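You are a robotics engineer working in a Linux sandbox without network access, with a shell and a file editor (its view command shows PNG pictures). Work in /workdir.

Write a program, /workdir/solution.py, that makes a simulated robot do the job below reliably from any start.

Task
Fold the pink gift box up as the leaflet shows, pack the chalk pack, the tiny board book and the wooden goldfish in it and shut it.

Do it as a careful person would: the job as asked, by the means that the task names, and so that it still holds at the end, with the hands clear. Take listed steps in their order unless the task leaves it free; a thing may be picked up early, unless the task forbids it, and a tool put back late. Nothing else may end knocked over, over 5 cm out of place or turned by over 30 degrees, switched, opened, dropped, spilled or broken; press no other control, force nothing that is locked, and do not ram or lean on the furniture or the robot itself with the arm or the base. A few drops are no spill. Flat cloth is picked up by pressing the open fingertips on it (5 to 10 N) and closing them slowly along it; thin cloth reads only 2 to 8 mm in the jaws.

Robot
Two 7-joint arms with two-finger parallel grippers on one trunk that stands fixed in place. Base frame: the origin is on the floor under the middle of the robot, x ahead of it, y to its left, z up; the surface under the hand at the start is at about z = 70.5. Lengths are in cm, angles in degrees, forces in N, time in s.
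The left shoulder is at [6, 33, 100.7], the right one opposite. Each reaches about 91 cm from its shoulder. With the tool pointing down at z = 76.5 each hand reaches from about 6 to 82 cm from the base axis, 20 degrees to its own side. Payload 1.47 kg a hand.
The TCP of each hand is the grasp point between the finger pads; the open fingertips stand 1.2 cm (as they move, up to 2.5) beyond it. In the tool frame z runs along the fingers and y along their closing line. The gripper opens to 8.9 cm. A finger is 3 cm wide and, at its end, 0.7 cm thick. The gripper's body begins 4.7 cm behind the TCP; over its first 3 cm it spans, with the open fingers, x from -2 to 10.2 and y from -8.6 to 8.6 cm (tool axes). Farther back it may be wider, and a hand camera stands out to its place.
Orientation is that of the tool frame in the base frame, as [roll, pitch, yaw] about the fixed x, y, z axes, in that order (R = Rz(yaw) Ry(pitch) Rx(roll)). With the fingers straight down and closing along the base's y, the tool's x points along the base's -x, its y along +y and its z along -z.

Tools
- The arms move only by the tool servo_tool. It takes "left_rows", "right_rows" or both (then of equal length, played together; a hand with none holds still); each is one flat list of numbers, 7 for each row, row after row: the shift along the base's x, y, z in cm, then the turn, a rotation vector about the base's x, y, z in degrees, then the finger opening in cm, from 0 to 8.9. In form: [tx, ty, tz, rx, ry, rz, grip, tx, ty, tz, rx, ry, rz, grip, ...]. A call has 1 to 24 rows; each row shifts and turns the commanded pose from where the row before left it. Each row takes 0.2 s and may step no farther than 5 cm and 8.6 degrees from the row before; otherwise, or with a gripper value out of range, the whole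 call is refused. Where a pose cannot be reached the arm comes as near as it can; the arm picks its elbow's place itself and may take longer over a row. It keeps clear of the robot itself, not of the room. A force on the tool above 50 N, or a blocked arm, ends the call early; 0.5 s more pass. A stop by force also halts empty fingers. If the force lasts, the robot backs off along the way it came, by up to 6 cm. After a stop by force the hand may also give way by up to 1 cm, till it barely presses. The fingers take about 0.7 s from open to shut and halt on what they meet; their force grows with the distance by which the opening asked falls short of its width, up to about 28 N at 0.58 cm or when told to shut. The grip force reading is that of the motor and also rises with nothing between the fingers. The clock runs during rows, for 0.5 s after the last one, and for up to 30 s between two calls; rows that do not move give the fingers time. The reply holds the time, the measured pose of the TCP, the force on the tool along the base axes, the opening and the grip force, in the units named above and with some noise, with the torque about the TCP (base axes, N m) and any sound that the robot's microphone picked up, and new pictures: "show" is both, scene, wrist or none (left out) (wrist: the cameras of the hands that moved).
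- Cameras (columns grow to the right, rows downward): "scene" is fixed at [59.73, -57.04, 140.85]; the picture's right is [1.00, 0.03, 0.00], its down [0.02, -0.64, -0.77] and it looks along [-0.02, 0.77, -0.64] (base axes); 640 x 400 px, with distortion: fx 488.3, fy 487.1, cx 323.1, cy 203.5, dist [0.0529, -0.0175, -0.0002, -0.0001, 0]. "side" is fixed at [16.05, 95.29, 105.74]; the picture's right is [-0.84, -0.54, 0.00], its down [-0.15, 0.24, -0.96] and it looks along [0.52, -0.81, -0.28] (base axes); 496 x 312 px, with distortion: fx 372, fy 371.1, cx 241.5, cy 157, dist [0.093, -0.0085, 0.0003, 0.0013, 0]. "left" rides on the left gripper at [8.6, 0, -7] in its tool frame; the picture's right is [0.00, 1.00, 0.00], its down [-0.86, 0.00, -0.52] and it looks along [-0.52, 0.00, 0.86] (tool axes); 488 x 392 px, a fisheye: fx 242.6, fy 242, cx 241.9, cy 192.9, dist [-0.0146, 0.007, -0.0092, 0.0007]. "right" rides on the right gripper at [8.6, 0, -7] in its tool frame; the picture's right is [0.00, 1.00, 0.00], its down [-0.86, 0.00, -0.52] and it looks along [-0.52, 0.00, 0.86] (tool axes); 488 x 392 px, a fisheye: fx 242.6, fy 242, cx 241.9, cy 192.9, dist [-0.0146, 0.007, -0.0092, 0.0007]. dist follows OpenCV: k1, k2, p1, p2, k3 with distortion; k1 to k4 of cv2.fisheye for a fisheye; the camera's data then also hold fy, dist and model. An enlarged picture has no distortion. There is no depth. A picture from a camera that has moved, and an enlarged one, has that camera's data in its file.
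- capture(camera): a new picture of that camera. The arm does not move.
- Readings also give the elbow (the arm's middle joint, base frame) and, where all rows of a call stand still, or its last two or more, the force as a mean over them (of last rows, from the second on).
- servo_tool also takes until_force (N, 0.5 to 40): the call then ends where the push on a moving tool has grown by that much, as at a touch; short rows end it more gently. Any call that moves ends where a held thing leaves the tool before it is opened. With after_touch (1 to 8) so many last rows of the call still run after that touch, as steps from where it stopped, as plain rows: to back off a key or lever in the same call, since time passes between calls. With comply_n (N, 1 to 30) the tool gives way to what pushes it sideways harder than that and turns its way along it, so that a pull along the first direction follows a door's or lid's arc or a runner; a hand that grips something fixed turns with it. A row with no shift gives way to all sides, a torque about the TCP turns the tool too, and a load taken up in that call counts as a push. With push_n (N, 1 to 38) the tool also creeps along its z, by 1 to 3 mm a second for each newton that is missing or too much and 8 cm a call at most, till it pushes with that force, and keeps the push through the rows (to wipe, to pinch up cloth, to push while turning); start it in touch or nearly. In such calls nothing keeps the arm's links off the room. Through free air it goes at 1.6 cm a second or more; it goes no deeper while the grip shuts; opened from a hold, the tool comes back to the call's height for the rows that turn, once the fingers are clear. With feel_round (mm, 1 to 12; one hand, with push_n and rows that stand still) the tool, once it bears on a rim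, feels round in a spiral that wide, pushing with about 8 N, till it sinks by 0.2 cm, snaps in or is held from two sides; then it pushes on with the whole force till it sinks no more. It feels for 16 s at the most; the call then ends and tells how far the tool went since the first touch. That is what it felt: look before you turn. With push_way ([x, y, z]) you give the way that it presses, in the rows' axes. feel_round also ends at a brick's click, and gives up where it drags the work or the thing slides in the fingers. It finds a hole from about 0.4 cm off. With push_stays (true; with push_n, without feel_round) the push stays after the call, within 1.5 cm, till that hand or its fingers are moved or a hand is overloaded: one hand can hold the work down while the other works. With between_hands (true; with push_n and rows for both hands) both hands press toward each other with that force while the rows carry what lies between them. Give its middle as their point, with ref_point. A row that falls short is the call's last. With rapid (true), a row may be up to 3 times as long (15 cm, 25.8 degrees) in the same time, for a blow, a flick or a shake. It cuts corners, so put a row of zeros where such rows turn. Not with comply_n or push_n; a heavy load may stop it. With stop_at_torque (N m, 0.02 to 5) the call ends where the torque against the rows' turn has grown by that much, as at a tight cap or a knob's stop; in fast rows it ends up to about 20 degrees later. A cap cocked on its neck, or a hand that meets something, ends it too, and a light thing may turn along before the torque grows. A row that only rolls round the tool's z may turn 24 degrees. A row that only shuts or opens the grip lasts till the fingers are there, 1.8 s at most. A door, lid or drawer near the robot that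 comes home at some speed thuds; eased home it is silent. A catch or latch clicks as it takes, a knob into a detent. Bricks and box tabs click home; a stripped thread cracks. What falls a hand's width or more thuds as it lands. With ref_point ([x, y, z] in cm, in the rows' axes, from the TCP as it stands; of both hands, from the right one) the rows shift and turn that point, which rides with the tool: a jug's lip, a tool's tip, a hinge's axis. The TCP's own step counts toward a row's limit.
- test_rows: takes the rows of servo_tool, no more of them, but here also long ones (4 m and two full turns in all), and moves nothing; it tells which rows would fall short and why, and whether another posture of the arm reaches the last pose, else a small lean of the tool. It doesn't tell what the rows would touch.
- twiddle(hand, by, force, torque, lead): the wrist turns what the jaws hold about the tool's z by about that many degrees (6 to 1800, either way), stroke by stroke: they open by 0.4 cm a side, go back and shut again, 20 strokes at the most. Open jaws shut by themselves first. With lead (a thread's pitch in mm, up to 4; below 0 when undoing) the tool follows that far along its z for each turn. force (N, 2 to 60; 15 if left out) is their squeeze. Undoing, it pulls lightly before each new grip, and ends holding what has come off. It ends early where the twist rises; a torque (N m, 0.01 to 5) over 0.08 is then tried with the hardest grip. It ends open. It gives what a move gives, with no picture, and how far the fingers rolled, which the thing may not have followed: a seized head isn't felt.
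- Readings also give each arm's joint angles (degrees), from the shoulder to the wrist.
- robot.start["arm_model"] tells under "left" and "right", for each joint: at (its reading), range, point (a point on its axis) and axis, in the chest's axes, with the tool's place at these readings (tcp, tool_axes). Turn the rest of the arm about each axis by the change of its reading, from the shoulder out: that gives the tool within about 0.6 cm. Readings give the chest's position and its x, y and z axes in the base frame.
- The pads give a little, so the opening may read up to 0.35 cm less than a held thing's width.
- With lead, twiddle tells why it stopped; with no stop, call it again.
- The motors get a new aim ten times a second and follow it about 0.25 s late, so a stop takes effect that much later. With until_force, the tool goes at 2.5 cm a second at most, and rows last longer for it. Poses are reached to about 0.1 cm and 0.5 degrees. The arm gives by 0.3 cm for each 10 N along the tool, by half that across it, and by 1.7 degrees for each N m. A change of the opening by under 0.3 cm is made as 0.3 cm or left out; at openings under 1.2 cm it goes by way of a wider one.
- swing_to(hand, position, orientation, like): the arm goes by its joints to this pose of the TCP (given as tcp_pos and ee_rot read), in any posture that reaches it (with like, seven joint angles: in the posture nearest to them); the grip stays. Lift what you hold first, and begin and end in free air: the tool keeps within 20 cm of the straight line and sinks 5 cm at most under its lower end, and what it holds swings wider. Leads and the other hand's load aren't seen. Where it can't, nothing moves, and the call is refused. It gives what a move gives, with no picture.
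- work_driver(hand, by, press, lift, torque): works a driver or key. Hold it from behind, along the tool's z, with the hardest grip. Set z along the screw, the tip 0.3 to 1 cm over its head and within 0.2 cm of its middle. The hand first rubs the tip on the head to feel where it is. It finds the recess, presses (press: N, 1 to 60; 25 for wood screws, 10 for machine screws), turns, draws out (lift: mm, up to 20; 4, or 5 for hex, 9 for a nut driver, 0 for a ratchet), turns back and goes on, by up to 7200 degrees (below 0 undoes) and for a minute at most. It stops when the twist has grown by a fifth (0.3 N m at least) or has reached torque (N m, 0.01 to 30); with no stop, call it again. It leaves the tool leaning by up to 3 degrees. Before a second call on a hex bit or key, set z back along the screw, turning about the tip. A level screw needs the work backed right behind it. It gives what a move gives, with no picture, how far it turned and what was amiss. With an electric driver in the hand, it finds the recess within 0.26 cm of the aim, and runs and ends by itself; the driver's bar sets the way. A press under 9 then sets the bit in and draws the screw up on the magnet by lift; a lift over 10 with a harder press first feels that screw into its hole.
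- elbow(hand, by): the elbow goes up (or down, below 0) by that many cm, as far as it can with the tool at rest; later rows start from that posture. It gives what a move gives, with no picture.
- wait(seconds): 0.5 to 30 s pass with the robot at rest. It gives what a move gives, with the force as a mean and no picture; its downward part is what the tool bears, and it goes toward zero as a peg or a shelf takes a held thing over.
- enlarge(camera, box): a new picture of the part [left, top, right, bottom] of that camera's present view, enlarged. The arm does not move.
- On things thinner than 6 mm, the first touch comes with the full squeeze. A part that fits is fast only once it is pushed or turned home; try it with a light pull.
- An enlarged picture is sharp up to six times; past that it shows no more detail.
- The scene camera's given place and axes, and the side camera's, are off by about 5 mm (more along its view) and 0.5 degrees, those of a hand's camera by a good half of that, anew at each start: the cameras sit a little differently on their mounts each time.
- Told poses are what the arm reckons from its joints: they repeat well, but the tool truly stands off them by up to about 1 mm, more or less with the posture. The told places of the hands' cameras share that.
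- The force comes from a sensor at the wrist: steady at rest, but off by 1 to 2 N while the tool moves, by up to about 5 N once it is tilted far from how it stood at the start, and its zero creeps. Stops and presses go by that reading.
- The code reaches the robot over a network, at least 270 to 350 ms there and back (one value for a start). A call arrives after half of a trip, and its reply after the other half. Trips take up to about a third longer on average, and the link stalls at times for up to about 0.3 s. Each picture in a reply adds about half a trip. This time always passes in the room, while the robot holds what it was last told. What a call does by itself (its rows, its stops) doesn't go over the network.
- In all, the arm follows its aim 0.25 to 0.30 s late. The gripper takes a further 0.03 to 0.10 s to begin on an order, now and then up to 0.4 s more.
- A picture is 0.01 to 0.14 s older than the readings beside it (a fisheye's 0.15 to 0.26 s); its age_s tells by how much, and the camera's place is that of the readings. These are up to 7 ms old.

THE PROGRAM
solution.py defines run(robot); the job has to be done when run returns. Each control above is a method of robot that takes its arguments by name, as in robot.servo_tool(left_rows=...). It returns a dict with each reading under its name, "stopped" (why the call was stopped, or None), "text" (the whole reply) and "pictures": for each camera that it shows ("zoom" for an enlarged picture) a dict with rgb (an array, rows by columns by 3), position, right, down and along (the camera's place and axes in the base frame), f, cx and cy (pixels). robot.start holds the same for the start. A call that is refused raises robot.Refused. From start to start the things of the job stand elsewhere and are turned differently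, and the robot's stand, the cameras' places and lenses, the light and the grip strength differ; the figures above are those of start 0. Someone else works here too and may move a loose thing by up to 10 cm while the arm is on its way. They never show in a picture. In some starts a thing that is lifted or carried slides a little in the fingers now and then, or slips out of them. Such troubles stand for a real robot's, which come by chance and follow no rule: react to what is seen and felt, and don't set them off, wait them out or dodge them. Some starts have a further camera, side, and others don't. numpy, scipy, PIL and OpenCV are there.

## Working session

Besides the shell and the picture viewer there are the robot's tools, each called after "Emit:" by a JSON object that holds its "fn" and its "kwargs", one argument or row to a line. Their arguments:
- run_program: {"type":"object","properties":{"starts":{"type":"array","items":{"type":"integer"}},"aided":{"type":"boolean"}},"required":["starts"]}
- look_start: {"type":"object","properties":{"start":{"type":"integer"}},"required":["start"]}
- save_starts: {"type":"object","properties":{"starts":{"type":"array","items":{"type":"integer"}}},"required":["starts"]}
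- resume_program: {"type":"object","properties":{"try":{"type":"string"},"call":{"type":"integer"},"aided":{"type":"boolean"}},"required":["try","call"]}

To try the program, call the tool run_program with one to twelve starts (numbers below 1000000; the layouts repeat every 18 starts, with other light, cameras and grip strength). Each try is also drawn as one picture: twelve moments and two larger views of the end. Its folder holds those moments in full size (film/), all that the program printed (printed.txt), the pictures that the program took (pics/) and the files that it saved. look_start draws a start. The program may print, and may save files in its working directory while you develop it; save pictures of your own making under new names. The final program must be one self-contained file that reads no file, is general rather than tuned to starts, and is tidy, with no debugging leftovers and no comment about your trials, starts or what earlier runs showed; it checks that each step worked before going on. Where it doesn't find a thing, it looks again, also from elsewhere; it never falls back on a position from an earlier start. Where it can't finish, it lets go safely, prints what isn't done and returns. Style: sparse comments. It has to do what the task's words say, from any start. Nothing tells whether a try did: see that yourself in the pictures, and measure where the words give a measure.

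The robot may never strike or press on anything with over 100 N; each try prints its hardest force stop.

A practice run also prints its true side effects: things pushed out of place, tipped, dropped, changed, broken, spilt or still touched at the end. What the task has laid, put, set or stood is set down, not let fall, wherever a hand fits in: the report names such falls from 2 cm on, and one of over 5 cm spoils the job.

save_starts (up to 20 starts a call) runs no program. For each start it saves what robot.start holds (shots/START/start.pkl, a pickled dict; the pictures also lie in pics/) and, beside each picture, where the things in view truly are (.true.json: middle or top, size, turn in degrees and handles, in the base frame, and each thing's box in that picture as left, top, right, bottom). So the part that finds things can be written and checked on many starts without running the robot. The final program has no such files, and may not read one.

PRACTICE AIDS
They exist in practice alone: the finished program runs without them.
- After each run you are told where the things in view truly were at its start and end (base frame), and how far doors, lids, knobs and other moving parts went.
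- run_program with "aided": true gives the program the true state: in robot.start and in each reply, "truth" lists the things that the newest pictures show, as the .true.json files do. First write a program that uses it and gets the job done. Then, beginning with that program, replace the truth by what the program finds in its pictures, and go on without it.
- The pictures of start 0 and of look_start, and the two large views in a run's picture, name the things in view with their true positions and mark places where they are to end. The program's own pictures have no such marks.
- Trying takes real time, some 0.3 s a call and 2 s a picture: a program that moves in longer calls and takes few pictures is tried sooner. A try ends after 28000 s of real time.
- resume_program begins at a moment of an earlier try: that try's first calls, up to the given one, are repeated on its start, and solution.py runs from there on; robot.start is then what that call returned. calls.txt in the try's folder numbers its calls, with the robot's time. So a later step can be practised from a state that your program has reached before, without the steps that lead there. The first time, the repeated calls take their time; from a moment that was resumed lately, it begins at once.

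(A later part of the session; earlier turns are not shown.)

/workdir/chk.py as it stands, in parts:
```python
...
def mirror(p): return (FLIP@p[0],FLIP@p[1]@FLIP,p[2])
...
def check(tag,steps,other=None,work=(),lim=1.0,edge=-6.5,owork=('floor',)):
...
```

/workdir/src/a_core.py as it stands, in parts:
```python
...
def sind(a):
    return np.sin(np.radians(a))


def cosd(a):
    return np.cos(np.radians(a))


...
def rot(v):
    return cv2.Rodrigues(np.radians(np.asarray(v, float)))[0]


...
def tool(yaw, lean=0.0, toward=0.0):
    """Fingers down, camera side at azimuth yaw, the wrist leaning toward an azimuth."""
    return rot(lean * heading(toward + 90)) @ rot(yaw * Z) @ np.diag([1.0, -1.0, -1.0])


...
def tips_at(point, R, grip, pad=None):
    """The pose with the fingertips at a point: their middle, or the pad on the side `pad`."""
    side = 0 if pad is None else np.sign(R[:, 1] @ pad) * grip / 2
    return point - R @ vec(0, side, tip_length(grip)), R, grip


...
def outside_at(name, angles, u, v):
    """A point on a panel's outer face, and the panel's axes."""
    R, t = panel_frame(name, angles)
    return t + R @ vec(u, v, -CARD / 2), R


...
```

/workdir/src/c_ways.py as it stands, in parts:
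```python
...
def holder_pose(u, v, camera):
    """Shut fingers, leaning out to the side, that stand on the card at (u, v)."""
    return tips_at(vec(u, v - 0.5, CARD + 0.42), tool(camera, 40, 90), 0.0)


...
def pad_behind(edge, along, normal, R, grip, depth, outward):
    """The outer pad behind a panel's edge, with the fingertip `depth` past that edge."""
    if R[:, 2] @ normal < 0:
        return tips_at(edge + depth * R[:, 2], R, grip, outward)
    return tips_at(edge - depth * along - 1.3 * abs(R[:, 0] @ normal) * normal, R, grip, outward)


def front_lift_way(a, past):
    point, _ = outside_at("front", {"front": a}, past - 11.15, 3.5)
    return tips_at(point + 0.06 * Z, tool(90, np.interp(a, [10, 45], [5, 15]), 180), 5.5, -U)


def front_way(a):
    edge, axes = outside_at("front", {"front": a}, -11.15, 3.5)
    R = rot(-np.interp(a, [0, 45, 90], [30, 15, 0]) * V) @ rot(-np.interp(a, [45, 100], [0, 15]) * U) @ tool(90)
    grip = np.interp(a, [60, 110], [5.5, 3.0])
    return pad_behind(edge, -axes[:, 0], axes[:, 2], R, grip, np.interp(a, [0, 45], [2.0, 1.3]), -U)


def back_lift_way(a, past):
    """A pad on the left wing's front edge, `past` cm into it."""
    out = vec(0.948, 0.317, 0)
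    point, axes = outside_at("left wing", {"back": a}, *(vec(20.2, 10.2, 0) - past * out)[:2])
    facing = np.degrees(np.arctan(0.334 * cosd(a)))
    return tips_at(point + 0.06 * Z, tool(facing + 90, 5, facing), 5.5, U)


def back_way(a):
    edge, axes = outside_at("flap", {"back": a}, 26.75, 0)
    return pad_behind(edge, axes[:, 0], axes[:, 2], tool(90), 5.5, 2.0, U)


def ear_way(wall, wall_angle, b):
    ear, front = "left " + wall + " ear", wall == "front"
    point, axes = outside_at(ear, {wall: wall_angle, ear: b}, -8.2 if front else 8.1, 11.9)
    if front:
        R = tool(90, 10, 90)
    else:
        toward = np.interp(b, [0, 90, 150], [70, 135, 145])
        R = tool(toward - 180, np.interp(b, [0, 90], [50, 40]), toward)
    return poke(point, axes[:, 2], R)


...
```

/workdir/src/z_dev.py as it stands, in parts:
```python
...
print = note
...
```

```bash
cd /workdir; cat dev/lib.py; cat chk.py; cat c1.py; cat c2.py; ls v pics runs
```

```text
import numpy as np, cv2, pickle
from scipy.spatial.transform import Rotation as Rot
def rot(v): return Rot.from_rotvec(np.radians(np.asarray(v,float))).as_matrix()
def rotvec(R): return np.degrees(Rot.from_matrix(R).as_rotvec())
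def Rx(a): return rot([a,0,0])
def Ry(a): return rot([0,a,0])
def Rz(a): return rot([0,0,a])
def V(*a): return np.array(a,float)
DOWN=np.diag([-1.,1,-1])
def tip_len(w):
    q=np.arccos((w/2+2.6-3.5)/5.5)
    return 5.91+5.5*np.sin(q)+6.1-15.0
class Bot:
    def __init__(s,robot):
        s.robot=robot; s.r=robot.start; s.take(robot.start)
        s.grip={h:min(8.9,max(0,s.r[h+'_grip_width'])) for h in ('left','right')}
        s.cmd={h:s.pose(h) for h in ('left','right')}
    def take(s,r):
        if 'left_tcp_pos' in r: s.r=r
        s.last=r
        return r
    def pose(s,h):
        return np.array(s.r[h+'_tcp_pos']),Rot.from_euler('xyz',s.r[h+'_ee_rot'],degrees=True).as_matrix()
    def tip(s,h):
        p,R=s.pose(h); return p+R[:,2]*tip_len(s.r[h+'_grip_width'])
    def F(s,h): return np.array(s.r.get(h+'_mean force',s.r[h+'_wrist_force']))
    def rows(s,h,way,step,turn):
        p,R=s.cmd[h]; g=s.grip[h]; out=[]
        for w in way:
            p1,R1,g1=w[:3]
            st=w[3] if len(w)>3 else step
            if p1 is None: p1=p
            if R1 is None: R1=R
            if g1 is None: g1=g
            d=np.asarray(p1)-p; rv=rotvec(R1@R.T)
            n=max(1,int(np.ceil(max(np.linalg.norm(d)/st,np.linalg.norm(rv)/turn)-1e-6)))
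            for i in range(n): out.append([*(d/n),*(rv/n),g+(g1-g)*(i+1)/n])
            p,R,g=np.asarray(p1),R1,g1
        return out
    def go(s,left=None,right=None,step=3.,turn=7.,rest=0,log=None,**kw):
        R={h:s.rows(h,w,step,turn) for h,w in (('left',left),('right',right)) if w is not None}
        n=max(len(v) for v in R.values())+rest
        for h,v in R.items():
            while len(v)<n: v.append([0]*6+[v[-1][6]])
        for i in range(0,n,24):
            k=dict(kw)
            if i+24<n: k.pop('show',None)
            r=s.take(s.robot.servo_tool(**{h+'_rows':[float(x) for row in v[i:i+24] for x in row] for h,v in R.items()},**k))
            for h,v in R.items():
                s.grip[h]=v[min(i+23,n-1)][6]
                p,Q=s.cmd[h]; way=[(p,Q)]
                for row in v[i:i+24]:
                    for f in range(20): p=p+np.array(row[:3])/20; Q=rot(np.array(row[3:6])/20)@Q; way.append((p,Q))
                if r['stopped']:
                    pm,Qm=s.pose(h); p,Q=min(way,key=lambda w:np.linalg.norm(w[0]-pm)+np.abs(w[1]-Qm).sum())
                s.cmd[h]=(p,Q)
            ex=[l for l in r['text'].split('\n') if not l.startswith(('left_','right_','t:','chest','left joints','right joints','stopped'))]
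            if ex: print('   !',ex)
            if r['stopped']: print('   stopped:',r['stopped'][:90]); break
        if log is not None: s.log(log,list(R))
        return r
    def log(s,tag,hs=('left','right')):
        print(tag,'t',s.r['t'],*[f"{h[0]} err {(s.pose(h)[0]-s.cmd[h][0]).round(2).tolist()} {rotvec(s.pose(h)[1]@s.cmd[h][1].T).round(1).tolist()} F {s.F(h).round(2).tolist()} w {s.r[h+'_grip_width']}" for h in hs],s.angles())
    def angles(s):
        return ' '.join(''.join(w[0] for w in t['name'][14:].split())+'=%.0f'%t['now'] for t in s.last.get('truth',[]) if 'now' in t and 'gift' in t['name'] and abs(t['now'])>0.5)
    def zoom(s,cam,P,half):
        if cam in('scene','side') and cam not in s.robot.start['pictures']: s.robot.start['pictures'][cam]=s.robot.capture(camera=cam)['pictures'][cam]
        c=s.robot.start['pictures'][cam] if cam in('scene','side') else s.cam(cam)
        x,y=project(c,P); H,W=c['rgb'].shape[:2]
        hw=half*c['f']/np.linalg.norm(P-c['position']); hh=hw*H/W if cam in('scene','side') else hw
        b=[int(max(0,x-hw)),int(max(0,y-hh)),int(min(W,x+hw)),int(min(H,y+hh))]
        return s.take(s.robot.enlarge(camera=cam,box=b))['pictures']['zoom']
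    def cam(s,h):
        c=dict(s.c0[h]) if hasattr(s,'c0') else dict(rgb=np.zeros((392,488,3)),f=242.6,fy=242.,cx=241.9,cy=192.9,model='fisheye',dist=[-0.0146,0.007,-0.0092,0.0007])
        p,R=s.pose(h)
        c.update(position=p+R@V(8.6,0,-7),right=R@V(0,1,0),down=R@V(-.856,0,-.517),along=R@V(-.517,0,.856))
        return c
def project(c,P):
    d=np.asarray(P,float)-c['position']; x,y,z=d@c['right'],d@c['down'],d@c['along']
    if c.get('model')=='fisheye':
        r=np.hypot(x,y)+1e-9; t=np.arctan2(r,z); k=c['dist']
        sc=t*(1+k[0]*t**2+k[1]*t**4+k[2]*t**6+k[3]*t**8)/r
    else:
        sc=1/z
        if 'dist' in c:
            r2=(x*x+y*y)*sc*sc; sc=sc*(1+c['dist'][0]*r2+c['dist'][1]*r2*r2)
    return np.stack([c['cx']+c['f']*x*sc,c['cy']+c.get('fy',c['f'])*y*sc],-1)
def unit(v): v=np.asarray(v,float); return v/np.linalg.norm(v)
def frame(z,x):
    z=unit(z); x=unit(np.asarray(x)-z*(np.asarray(x)@z)); return np.c_[x,np.cross(z,x),z]
class Box:
    def __init__(s,c,phi): s.c=V(c[0],c[1],70.5); s.phi=phi; s.R=Rz(phi)
    def P(s,*p): return s.c+s.R@np.ravel(p).astype(float)
    def inv(s,p): return s.R.T@(np.asarray(p)-s.c)
    def at(s,p,R,g,off=(0,0,0),*rest):
        Rw=s.R@R
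        return (s.P(p)-Rw@(V(0,0,tip_len(g))+off),Rw,g,*rest)
def true_box(r):
    T={t['name']:t for t in r['truth']}
    b=T['pink gift box']; phi=b['yaw']+90
    for n,t in T.items():
        if 'gift box' in n and 'outer' in n:
            a=np.array(t['axis'])*(1 if 'left' in n else -1); 
    return Box(b['centre'],phi)
class Kin:
    def __init__(s,start,h):
        m=start['arm_model'][h]; s.h=h; s.sg=1 if h=='right' else -1
        s.q0=np.array(m['at']); s.lim=np.array(m['range']); s.o=np.array(start['chest position'])
        s.pt=np.array(m['point'])+s.o; s.ax=np.array([unit(a) for a in m['axis']])
        s.tcp=np.array(m['tcp'])+s.o; s.R0=Rot.from_matrix(np.array(m['tool_axes']).T).as_matrix()
        s.sh=s.pt[0]
    def fk(s,q):
        R=np.eye(3); t=np.zeros(3); P=[]; A=[]
        for p,a,d in zip(s.pt,s.ax,np.radians(q-s.q0)):
            P.append(R@p+t); A.append(R@a)
            K=np.array([[0,-a[2],a[1]],[a[2],0,-a[0]],[-a[1],a[0],0]])
            Q=np.eye(3)+np.sin(d)*K+(1-np.cos(d))*K@K
            t=t+R@(p-Q@p); R=R@Q
        return R@s.tcp+t,R@s.R0,np.array(P),np.array(A)
    def ik(s,p,R,q=None):
        az=np.degrees(np.arctan2(*(p-s.sh)[1::-1]))
        psi=(yaw_of(R)-az+180)%360-180
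        nom=V(s.sg*az,25,0,100,0,50,-s.sg*psi)
        q=nom.copy() if q is None else np.array(q,float)
        for i in range(60):
            x,Q,P,A=s.fk(q)
            e=np.r_[(p-x)/30,np.radians(rotvec(R@Q.T))]
            J=np.r_[np.cross(A,x-P).T/30,A.T]
            Ji=J.T@np.linalg.inv(J@J.T+(1e-4+0.02*e@e)*np.eye(6))
            g=np.zeros(7); g[2]=-np.radians(q[2])*0.5*(i<45)
            d=np.degrees(Ji@e+g-Ji@(J@g)); d*=min(1,15/np.abs(d).max())
            q=np.clip(q+d,s.lim[:,0]+1,s.lim[:,1]-1)
            if np.abs(d).max()<0.02: break
        x,Q,P,A=s.fk(q)
        return q,np.linalg.norm(p-x)+np.linalg.norm(rotvec(R@Q.T))/5
def tilt_of(R):
    z=R[:,2]; a=np.cross(V(0,0,-1),z); n=np.linalg.norm(a)
    return a/max(n,1e-9)*np.degrees(np.arctan2(n,-z[2]))
def yaw_of(R):
    x=rot(-tilt_of(R))@R[:,0]; return np.degrees(np.arctan2(x[1],x[0]))
def tool(yaw,lean=0,toward=0):
    # camera side at azimuth yaw; the wrist leans toward azimuth `toward`
    return rot(Rz(toward)@V(0,lean,0))@Rz(yaw)@np.diag([1.,-1,-1])
def swing(b,h,w):
    k=Kin(b.robot.start,h); q,e=k.ik(w[0],w[1])
    r=b.take(b.robot.swing_to(hand=h,position=w[0].tolist(),orientation=Rot.from_matrix(w[1]).as_euler('xyz',degrees=True).tolist(),like=q.tolist()))
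    b.cmd[h]=(w[0],w[1])
    print('swing',h,q.round(0),round(e,2),r[h+'_joint angles'])
import builtins
_LOG=open('log.txt','w')
def print(*a): builtins.print(*a,file=_LOG,flush=True)
def sind(a): return np.sin(np.radians(a))
def cosd(a): return np.cos(np.radians(a))
def look(b,cam='scene'):
    b.take(b.robot.capture(camera=cam)); return b.angles()
def hold(b,B,h,p,R,g=0,N=18):
    p=V(*p,0.28)
    b.go(**{h:[B.at(p+V(0,0,10),R,g),B.at(p+V(0,0,1.6),R,g)]},rest=1)
    b.go(**{h:[B.at(p-V(0,0,.3),R,g)]},step=.3,until_force=4)
    d=np.zeros(3)
    for i in range(3):
        b.take(b.robot.servo_tool(**{h+'_rows':[*(d/2),0,0,0,g]*2+([0]*6+[g])*(10 if i==0 else 4)},push_n=N,push_way=[0,0,-1],push_stays=True)); b.log('hold',[h])
        F=b.F(h); d=V(F[0],F[1],0)/35
        if np.hypot(*F[:2])<1.5: break
    b.cmd[h]=b.pose(h)
import sys,glob
exec(open('src/a_core.py').read()); exec(open('src/c_ways.py').read())
def blk(x0,x1,y0,y1,z0,z1,d=.35):
    g=np.array(np.meshgrid(span(x0,x1,d),span(y0,y1,d),span(z0,z1,d))).reshape(3,-1).T
    m=(g==[x0,y0,z0]).any(1)|(g==[x1,y1,z1]).any(1); return g[m]
def quad(a,b,c,d,n=10):
    s,t=np.meshgrid(np.linspace(0,1,n),np.linspace(0,1,n)); s=s.reshape(-1,1);t=t.reshape(-1,1)
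    return (1-s)*(1-t)*np.array(a)+s*(1-t)*np.array(b)+s*t*np.array(c)+(1-s)*t*np.array(d)
def hand(g):
    t=tip_length(g); h=g/2; P={}
    pl=blk(-1.6,1.6,h,h+.65,t-4.1,t,.3); pl=pl[~((abs(pl[:,0])>1.45)&(pl[:,2]>t-.15))]
    f=np.r_[pl,blk(-.8,.8,h+.65,h+1.33,t-4.1,t-.9)]
    P['f+']=f; P['f-']=f*[1,-1,1]
    yk=h+5.1-1.0*(g/8.9)**1.5; zk=-4.4-2.6*(g/8.9)**1.7
    L=np.r_[tuple(np.r_[quad((x,h+.1,t-4.1),(x,h+1.5,t-4.2),(x*.6,yk,zk),(x,.8,-4.7)),quad((x*.6,yk,zk),(x*.6,yk,zk-1),(x*.6,4.8,-9.5),(x*.6,4.8,-4.7),7)] for x in(-1.4,1.4))]
    P['link']=np.r_[L,L*[1,-1,1]]
    B=blk(-1,1,-1,1,0,1,.08); P['body']=np.c_[B[:,0]*(2.2+1.5*np.minimum(1,B[:,2]*1.3)),B[:,1]*(5-B[:,2]),-4.7-10.3*B[:,2]]
    P['blackbox']=blk(-5.7,-3.3,-1.7,1.7,-12,-8,.5)
    P['cam']=np.r_[tuple(quad((9,y,-6.3),(10.4,y,-8.7),(8.4,y,-10),(7,y,-7.7),6) for y in np.linspace(-2,2,7))+(quad((3.3,-.7,-12.3),(3.3,.7,-12.3),(7.7,.7,-9),(7.7,-.7,-9),8),)]
    a,z=np.meshgrid(np.arange(0,360,12),np.arange(-29,-15,1.)); P['wrist']=np.c_[4.5*cosd(a.ravel()),4.5*sind(a.ravel()),z.ravel()]
    return P
def hand_pts(pose): return {k:pose[0]+v@pose[1].T for k,v in hand(pose[2]).items()}
def dist(pts,name,ang):
    R,t=panel_frame(name,ang); q=(pts-t)@R; O=np.array(PANELS[name][3],float); A=O;Bq=np.roll(O,-1,0); e=Bq-A
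    d=q[:,None,:2]-A; s=np.clip((d*e).sum(2)/(e*e).sum(1),0,1); dd=np.linalg.norm(d-s[...,None]*e,axis=2).min(1)
    cr=((A[:,1]>q[:,None,1])!=(Bq[:,1]>q[:,None,1]))&(q[:,None,0]<e[:,0]*(q[:,None,1]-A[:,1])/(e[:,1]+1e-12)+A[:,0])
    dd[cr.sum(1)%2==1]=0
    return np.hypot(dd,np.maximum(abs(q[:,2])-CARD/2,0)).min()
def mirror(p): return (FLIP@p[0],FLIP@p[1]@FLIP,p[2])
from scipy.spatial import cKDTree
def check(tag,steps,other=None,work=(),lim=1.0,edge=-6.5,owork=('floor',)):
    out={}
    def put(k,d,i):
        if k not in out or d<out[k][0]: out[k]=(d,i)
    O=hand_pts(other) if other is not None else {}
    T=cKDTree(np.concatenate(list(O.values()))) if O else None
    for i,pose,ang in steps:
        H=hand_pts(pose)
        for k,p in H.items():
            for n in PANELS:
                if not(k[0]=='f' and n in work): put(k+'/'+n,dist(p,n,ang),i)
            on=p[:,0]>edge
            if on.any(): put(k+'/table',p[on,2].min(),i)
            if T: put('HANDS',T.query(p)[0].min()-2,i)
        for k,p in O.items():
            for n in PANELS:
                if not(k[0]=='f' and n in owork): put('other '+k+'/'+n,dist(p,n,ang),i)
    print(tag,'| hands %.1f@%s'%(out['HANDS'][0]+2,out['HANDS'][1]) if O else '','|','; '.join('%s %.1f@%s'%(k,d,i) for k,(d,i) in sorted(out.items(),key=lambda kv:kv[1][0]) if d<lim and k!='HANDS'))
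exec(open('chk.py').read())
H=lambda u,v,c=180: mirror(holder_pose(u,v,c))
check('front',[(a,front_way(a),{'front':min(a,137)}) for a in range(0,145,12)],H(2.8,1.5,0),['front'])
check('backlift',[(a,back_lift_way(a,0),{'front':80,'back':a}) for a in range(0,91,15)],H(-1.2,2),['left wing'])
check('back',[(a,back_way(a),{'front':80,'back':a}) for a in (45,70,90,110,125,137,145)],H(0,17.5),['flap'],owork=('right inner',))
for w in (76,86):
  A={'front':w,'back':w}
  check('bear',[(a,ear_way('back',w,a),{**A,'left back ear':a}) for a in range(-15,156,17)],H(-1.2,4),['left back ear'])
  A['left back ear']=88
  check('fear',[(a,ear_way('front',w,a),{**A,'left front ear':a}) for a in range(-15,156,17)],H(-1.2,4),['left front ear'])
  A['left front ear']=88; A['left back ear']=88
  check('slift',[(a,side_lift_way(a,0),{**A,'left outer':a}) for a in range(0,91,15)],H(-1.2,4),['left inner'])
  check('roll',[(a,side_roll_way(a),{**A,**bent(a)}) for a in range(0,91,15)],H(-1.2,4),['left inner'])
  check('fork',[(a,side_fork_way(a),{**A,**bent(a)}) for a in range(90,181,15)],H(-1.2,4),['left inner','left outer','left top','left front ear','left back ear'])
exec(open('chk.py').read())
import pickle
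st=pickle.load(open('shots/2/start.pkl','rb')); A={s:Arm(st,n) for s,n in HAND.items()}
np.set_printoptions(precision=0,suppress=True)
for x,y in((41.5,14),(41.5,22),(47,34),(56.5,26),(56.5,34)):
    B=Box(x,y,0); print(x,y)
    for tag,s,p in (('front0',1,front_way(0)),('front45',1,front_way(45)),('backlift',1,back_lift_way(0,-.8)),('hold1',-1,holder_pose(2.8,1.5,0)),('hold2',-1,holder_pose(-1.2,4,180)),('rlift',-1,side_lift_way(0,0)),('rfork',-1,side_fork_way(180)),('rear',-1,ear_way('back',80,0))):
        w=B.world([p],s)[0]; q,e=A[s].solve(w[0],w[1]); P=A[s].forward(q)[2]
        print('  ',tag,q,'%.1f'%e,'elbow',P[3],'wrist',P[5],'d %.1f'%np.linalg.norm(P[5]-P[0]))
pics:

runs:
002_start0
003_start0
004_start0
005_start11
006_start11
007_start11
008_start11
009_start11
010_start11
011_start11
012_start11
013_start11
014_start11
015_start11
016_start11
017_start11
018_start2
019_start2
020_start2
021_start2
022_start2

v:
blank.jpg
grip.jpg
lay.jpg
leaf.jpg
rect.jpg
sheet_left_0.jpg
sheet_left_1.jpg
sheet_right_0.jpg
sheet_right_1.jpg
sheet_scene_0.jpg
sheet_scene_1.jpg
```

View /workdir/start0/pics/000_scene.png

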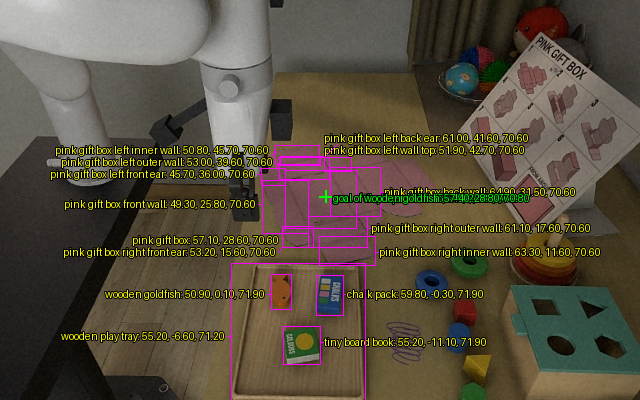

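View /workdir/start0/pics/000_left.png

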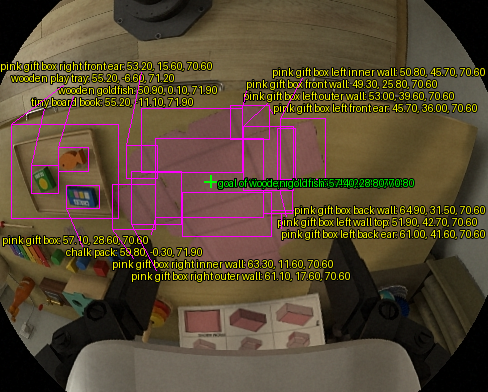

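```bash
cd /workdir; for n in 020 021 022; do echo == $n; cut -c1-210 runs/${n}_start2/log.txt | grep -v "^hold\|^table"; done; cat dev/x1.py
```

```text
== 020
look t 40.5 n 1 (array([50.5 , 21.8 ,  3.65]), 0, 70.6)  []
  edge       err [-0.22  0.01 -0.01] [-0.  0. -0.] F [-10.1  -0.7   8.1] w 0.00 |  | d [0.1 0.1 0. ] tilt 0 n 11
  a 8        err [-0.05  0.14 -0.32] [ 0.  1. -0.] F [-7.7 -1.3 -0.5] w 0.00 | front=4 | d [ 0.3  0.1 -0.2] tilt 0 n 13
  a 16       err [ 0.14  0.14 -0.45] [ 0.  1. -0.] F [-9.4  0.5 -1.2] w 0.00 | front=10 | d [ 0.5  0.1 -0.2] tilt 0 n 15
  a 24       err [ 1.17 -0.06 -0.18] [-0. -0.  0.] F [-0.  -0.2 -0.1] w 0.00 |  | d [ 0.6  0.1 -0.2] tilt 0 n 17
look t 69.4 n 20 (array([51.1 , 21.9 ,  3.43]), 0, 70.6)  []
  edge       err [-0.1   0.24  0.01] [ 1. -0.  0.] F [0.6 7.6 2.1] w 0.00 |  | d [-0.1  0.  -0. ] tilt 0 n 30
  a 8        err [-0.14  0.19 -0.18] [1. 0. 0.] F [-0.   8.3  0.7] w 0.00 | li=4 lt=4 | d [-0.1 -0.1  0.2] tilt 0 n 32
  a 16       err [-0.14  0.17 -0.15] [ 1. -0.  0.] F [0.7 8.6 1.5] w 0.00 | li=8 lt=8 | d [-0.1 -0.1  0.2] tilt 0 n 34
  a 24       err [-0.12  0.09 -0.06] [ 1. -0.  0.] F [0.1 7.8 1.9] w 0.00 | li=14 lt=13 | d [-0.1 -0.1  0.2] tilt 0 n 36
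  a 32       err [-0.14  0.04 -0.06] [1. 0. 0.] F [-0.7  7.5  3.1] w 0.00 | li=22 lt=15 | d [-0.1 -0.1  0.2] tilt 0 n 38
  a 40       err [-0.13 -0.03 -0.07] [0. 0. 0.] F [-1.8  6.   3.7] w 0.00 | li=32 lt=15 | d [-0.1 -0.1  0.2] tilt 0 n 40
  a 48       err [-0.13 -0.18 -0.13] [0. 0. 0.] F [-1.9  4.9  4.6] w 0.00 | li=46 lt=12 | d [-0.1 -0.1  0.2] tilt 0 n 42
look t 103.6 n 45 (array([51.  , 21.8 ,  3.65]), 0, 70.6) li=19 lt=-1 []
  edge       err [0.08 0.14 0.07] [ 1. -1.  0.] F [ 5.2  1.7 -0.2] w 0.00 |  | d [0.  0.  0.2] tilt 0 n 55
  a 8        err [0.04 0.17 0.02] [ 1. -1.  0.] F [ 5.4  2.  -0.1] w 0.00 | back=5 lw=3 lid=4 | d [ 0.   0.  -0.1] tilt 0 n 57
  a 16       err [-0.01  0.27  0.04] [ 1. -1.  1.] F [ 5.   3.  -0.2] w 0.00 | back=9 lw=6 lid=8 | d [ 0.   0.  -0.1] tilt 0 n 59
  a 24       err [-0.    0.37  0.04] [ 1. -1.  1.] F [5.6 4.5 0.4] w 0.00 | back=14 lw=7 lid=12 | d [ 0.   0.  -0.1] tilt 0 n 61
  a 32       err [-0.83 -0.29 -0.36] [ 0. -0.  0.] F [ 0.3  0.1 -0.1] w 0.00 |  | d [ 0.   0.  -0.1] tilt 0 n 63
look t 135.9 n 66 (array([51.  , 21.8 ,  3.65]), 0, 70.6)  []
== 021
look t 0.0 n 1 (array([50.4 , 26.2 ,  4.65]), 0, 70.6)  []
   stopped 9 stopped in row 3 (left hand): the held thing left the tool; the commanded pose is now the measured one
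look t 24.8 n 11 (array([44.7 , 20.6 , -2.98]), 0, 70.7)  []
   stopped 17 stopped in row 2 (left hand): the held thing left the tool; the commanded pose is now the measured one
look t 40.4 n 20 (array([43.6 , 20.6 ,  0.38]), 0, 70.7)  []
[31.7, -69.9, -32.8, 180.9, -54.7, 45.4, 134.4]
look t 56.7 n 29 (array([43.8 , 20.9 ,  0.34]), 0, 70.6)  []
   ! 30 ["left hand out of reach, approached as far as the arm can: row 3 (row 3: the arm would meet the robot's body; short by 2.8 cm and 0.0 degrees)"]
   ! 31 ["left hand out of reach, approached as far as the arm can: row 1 (row 1: the arm would meet the robot's body; short by 2.6 cm and 0.0 degrees)"]
  front 45   err [ 0.77  2.16 12.96] [ 0.  0. -0.] F [-0.1 -0.1 -0.2] w 5.52 |  | d [0. 0. 0.] tilt 0 n 33
  front      err [ 0.8   2.24 13.02] [-0.  0. -0.] F [0.2 0.2 0. ] w 3.13 |  | d [0. 0. 0.] tilt 0 n 35
FRONT t 95.2 n 39 (array([43.8 , 20.9 ,  0.34]), 0, 70.6)  []
[82.0, -67.1, -58.0, 144.0, -51.2, 79.1, 141.7]
look t 124.2 n 54 (array([43.6 , 20.7 ,  0.55]), 0, 70.6)  []
  edge       err [-0.59 -0.17  0.03] [ 0. -1.  0.] F [4.  0.7 1.1] w 0.00 |  | d [ 0.  -0.1  0.1] tilt 0 n 63
  prise 10   err [-0.6  -0.13 -0.01] [ 0. -1.  0.] F [8.  2.1 0.3] w 0.00 | back=4 lw=2 lid=4 | d [0.  0.  0.1] tilt 0 n 65
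  prise 20   err [-0.65 -0.11 -0.02] [ 0. -0.  0.] F [8.2 3.  0.8] w 0.00 | back=7 lw=5 lid=7 | d [-0.1 -0.1  0.2] tilt 0 n 67
  prise 30   err [-0.54 -0.11  0.19] [ 0. -1.  0.] F [9.2 2.9 1.8] w 0.00 | back=10 lw=7 lid=12 | d [-0.1 -0.1  0.4] tilt 0 n 69
BACKLIFT t 149.4 n 72 (array([43.5 , 20.6 ,  0.99]), 0, 70.6) lw=1 lid=-1 []
== 022
look t 40.5 n 1 (array([50.5 , 21.8 ,  3.65]), 0, 70.6)  []
look t 59.0 n 13 (array([50.3 , 21.6 ,  3.86]), 0, 70.6)  []
  edge       err [ 0.5  -0.03  0.01] [ 0.  1. -0.] F [-9.9  0.1  7.9] w 0.00 |  | d [ 0.   0.1 -0. ] tilt 0 n 23
  prise 13   err [ 1.85 -0.01 -0.12] [-0.  0.  0.] F [ 0.2  0.1 -0.1] w 0.00 |  | d [ 0.4  0.1 -0.5] tilt 0 n 25
look t 80.3 n 28 (array([50.7 , 21.7 ,  3.32]), 0, 70.6)  []
  edge       err [-0.64 -0.09  0.04] [ 0. -1.  0.] F [4.9 1.7 0.4] w 0.00 |  | d [-0.1 -0.1  0.5] tilt 0 n 38
  prise 17   err [-0.73 -0.04  0.07] [ 0. -1.  0.] F [8.1 3.2 0.7] w 0.00 | back=6 lw=4 lid=6 | d [-0.1 -0.1  0.7] tilt 0 n 40
  prise 34   err [-0.57 -0.02  0.22] [ 0. -1.  0.] F [9.  3.6 1.5] w 0.00 | back=11 lw=8 lid=13 | d [-0.2 -0.1  0.7] tilt 0 n 42
  prise 51   err [-0.59 -0.02  0.32] [ 0. -1.  0.] F [6.4 3.5 2.8] w 0.00 | back=6 lw=11 lid=37 | d [-0.2 -0.1  0.7] tilt 0 n 44
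look t 111.0 n 47 (array([50.5 , 21.6 ,  4.04]), 0, 70.6) lid=10 []
def run(robot):
    job = dev_job(robot); bot = job.bot
    true_look(job)
    bot.swing(1, job.box.world([tips_at(vec(0, 11, 25), tool(90), 8.9)])[0])
    bot.swing(-1, job.box.world([shifted(holder_pose(2.8, 22, 0), 22 * Z)], -1)[0])
    job.drag(vec(42.5, 20.5, -8))
    job.rise(1, 15); true_look(job)
    job.drag(vec(42.5, 20.5, 0))
    job.rise(1, 15); job.glide(1, shifted(front_way(0), vec(0, 5, 18)))
    true_look(job); note(bot.reading["left_joint angles"])
    job.hold(-1, 2.8, 1.5, 0); true_look(job)
    job.fold_front(); true_look(job, "FRONT"); note(bot.reading["left_joint angles"])
    job.let_go(-1, 18)
    job.glide(1, tips_at(vec(20, 10, 18), tool(108), 0))
    job.glide(-1, shifted(holder_pose(-1.2, 8, 180), 16 * Z))
    job.hold(-1, -1.2, 2, 180); true_look(job)
    job.lift_back(); true_look(job, "BACKLIFT")
```

View /workdir/v/leaf.jpg

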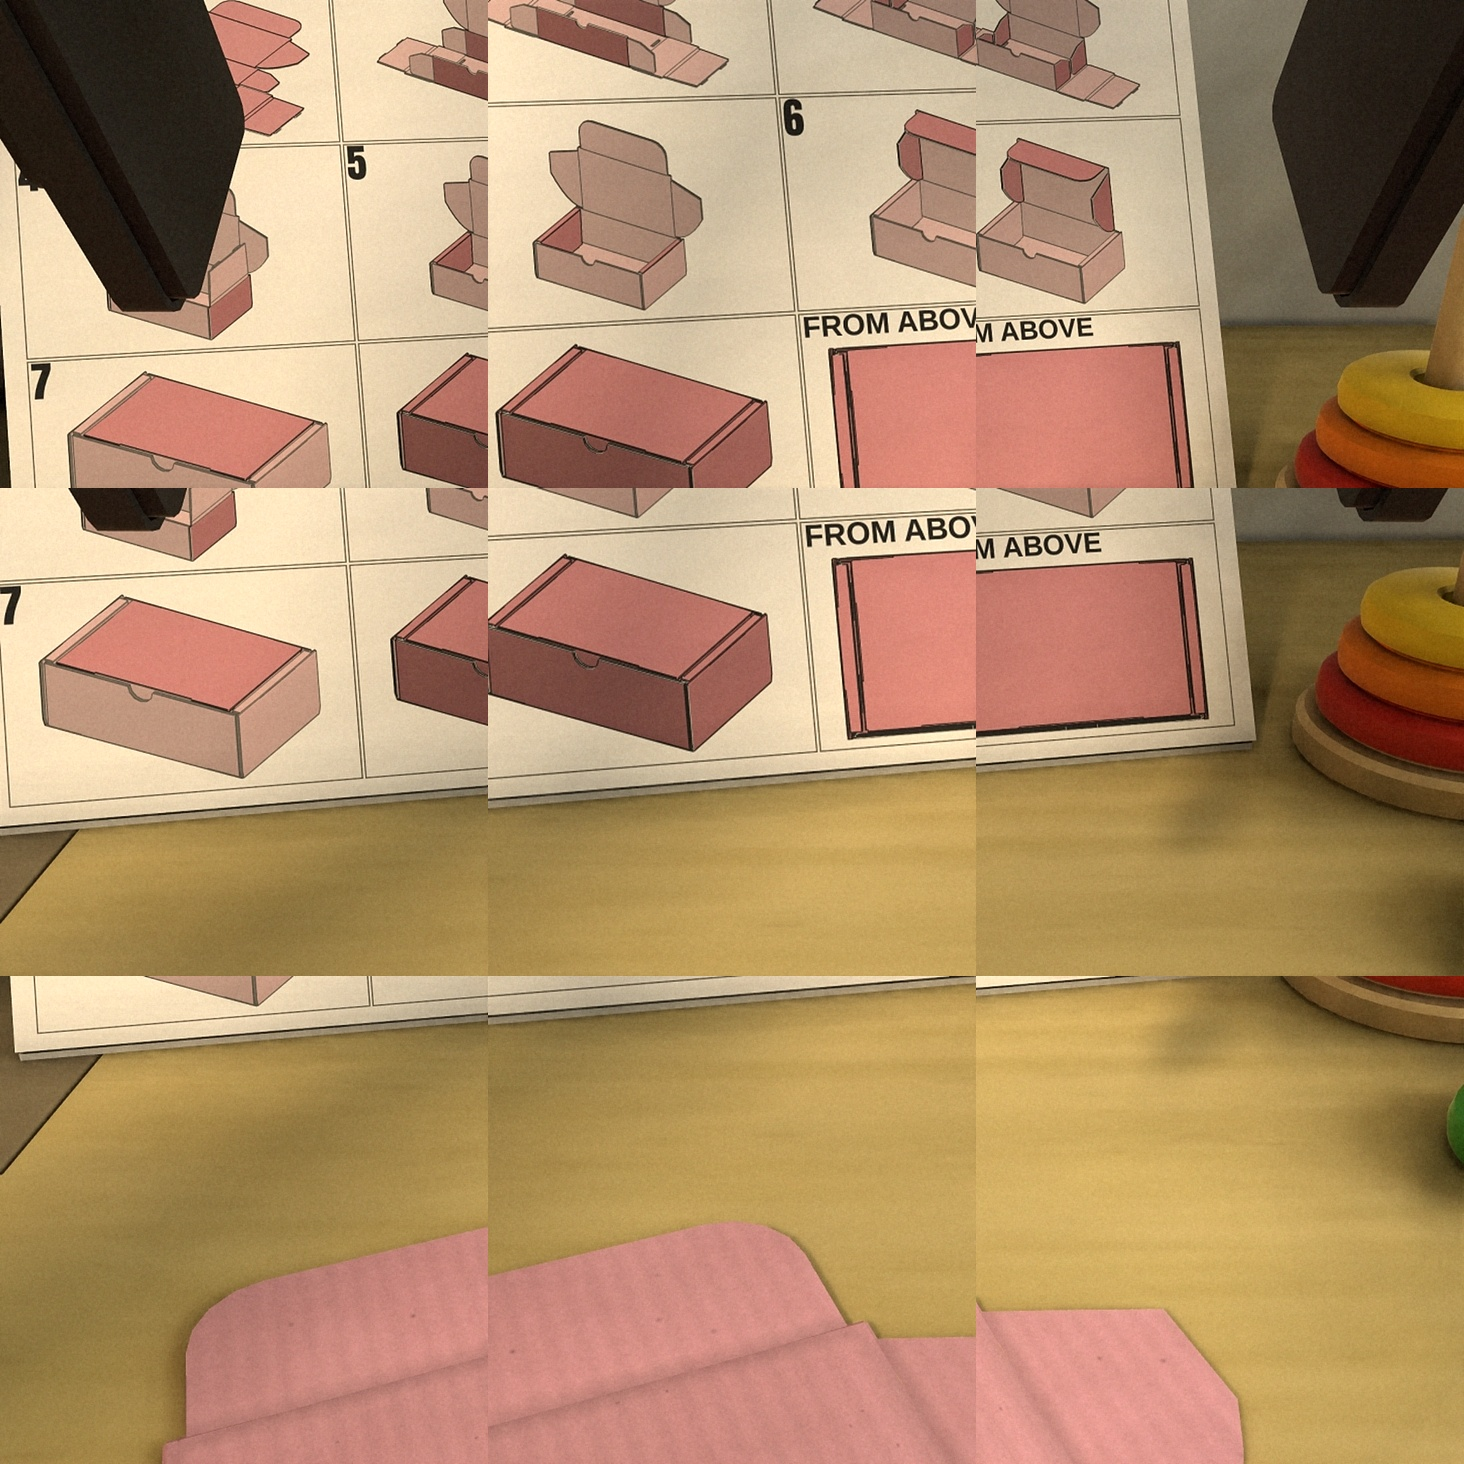

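```bash
cd /workdir; python3 - <<'E'
import re
s=open('src/c_ways.py').read()
a=s.index('def front_lift_way'); b=s.index('def front_way')
s=s[:a]+s[b:]
a=s.index('def back_lift_way'); b=s.index('def back_way')
s=s[:a]+'''def back_lift_way(a, lid):
    """The outer pad under the left wing's side edge; it turns to stay flat on that edge."""
    edge, _ = outside_at("left wing", {"back": a, "lid": lid}, 18.0, 12.55)
    turn = np.degrees(np.arctan2(sind(38) * sind(a + lid), cosd(a + lid)))
    R = rot(-38 * U) @ tool(180 - turn)
    return tips_at(edge + 2.0 * R[:, 2], R, 4.5, U + V)


'''+s[b:]
a=s.index('def back_way'); b=s.index('def ear_way')
s=s[:a]+'''def back_way(a, lid):
    """A pad behind the flap's edge; once the lid leans over, the fingertip slides down it."""
    angles = {"back": a, "lid": lid}
    edge, axes = outside_at("flap", angles, 26.75, 0)
    depth = np.interp(a + lid, [112, 140], [2.2, 10.5])
    return pad_behind(edge, axes[:, 0], axes[:, 2], tool(90), np.interp(a + lid, [105, 118], [4.0, 0]), depth, U)


'''+s[b:]
open('src/c_ways.py','w').write(s)
E
cat > c1.py <<'E'
exec(open('chk.py').read())
H=lambda u,v,c=180: mirror(holder_pose(u,v,c))
L=lambda a: np.interp(a,[0,12],[10,22])
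check('backlift',[(a,back_lift_way(a,L(a)),{'front':80,'back':a,'lid':L(a)}) for a in (0,4,8,12,25,40,55,70,78)],H(-1.2,2),['left wing'],lim=1.5)
for hv in (13,17.5):
  check('back',[(a,back_way(a,22),{'front':80,'back':a,'lid':22}) for a in (35,50,70,85,90,95,100,110,120,130,138)],H(0,hv),['flap','lid'],owork=('right inner','right outer','right top'),lim=1.5)
for a in (0,40,70): print(back_lift_way(a,L(a))[1].round(2))
E
python3 c1.py
```

```text
backlift | hands 12.5@55 | f+/table -0.9@0; other blackbox/right wing 0.7@78; f-/lid 0.8@0; other blackbox/lid 1.0@78; link/left wing 1.1@70
back | hands 10.2@138 | link/flap 0.6@100; other link/right wing 0.6@110; other f+/right back ear 0.7@138; other body/right wing 0.7@110; other f-/right back ear 0.9@138; body/flap 1.2@110
back | hands 13.8@138 | link/flap 0.6@100; body/flap 1.2@110
[[-0.99  0.11  0.  ]
 [ 0.09  0.78 -0.62]
 [-0.07 -0.61 -0.79]]
[[-0.65  0.76  0.  ]
 [ 0.6   0.52 -0.62]
 [-0.47 -0.4  -0.79]]
[[ 0.06  1.    0.  ]
 [ 0.79 -0.04 -0.62]
 [-0.61  0.03 -0.79]]
```

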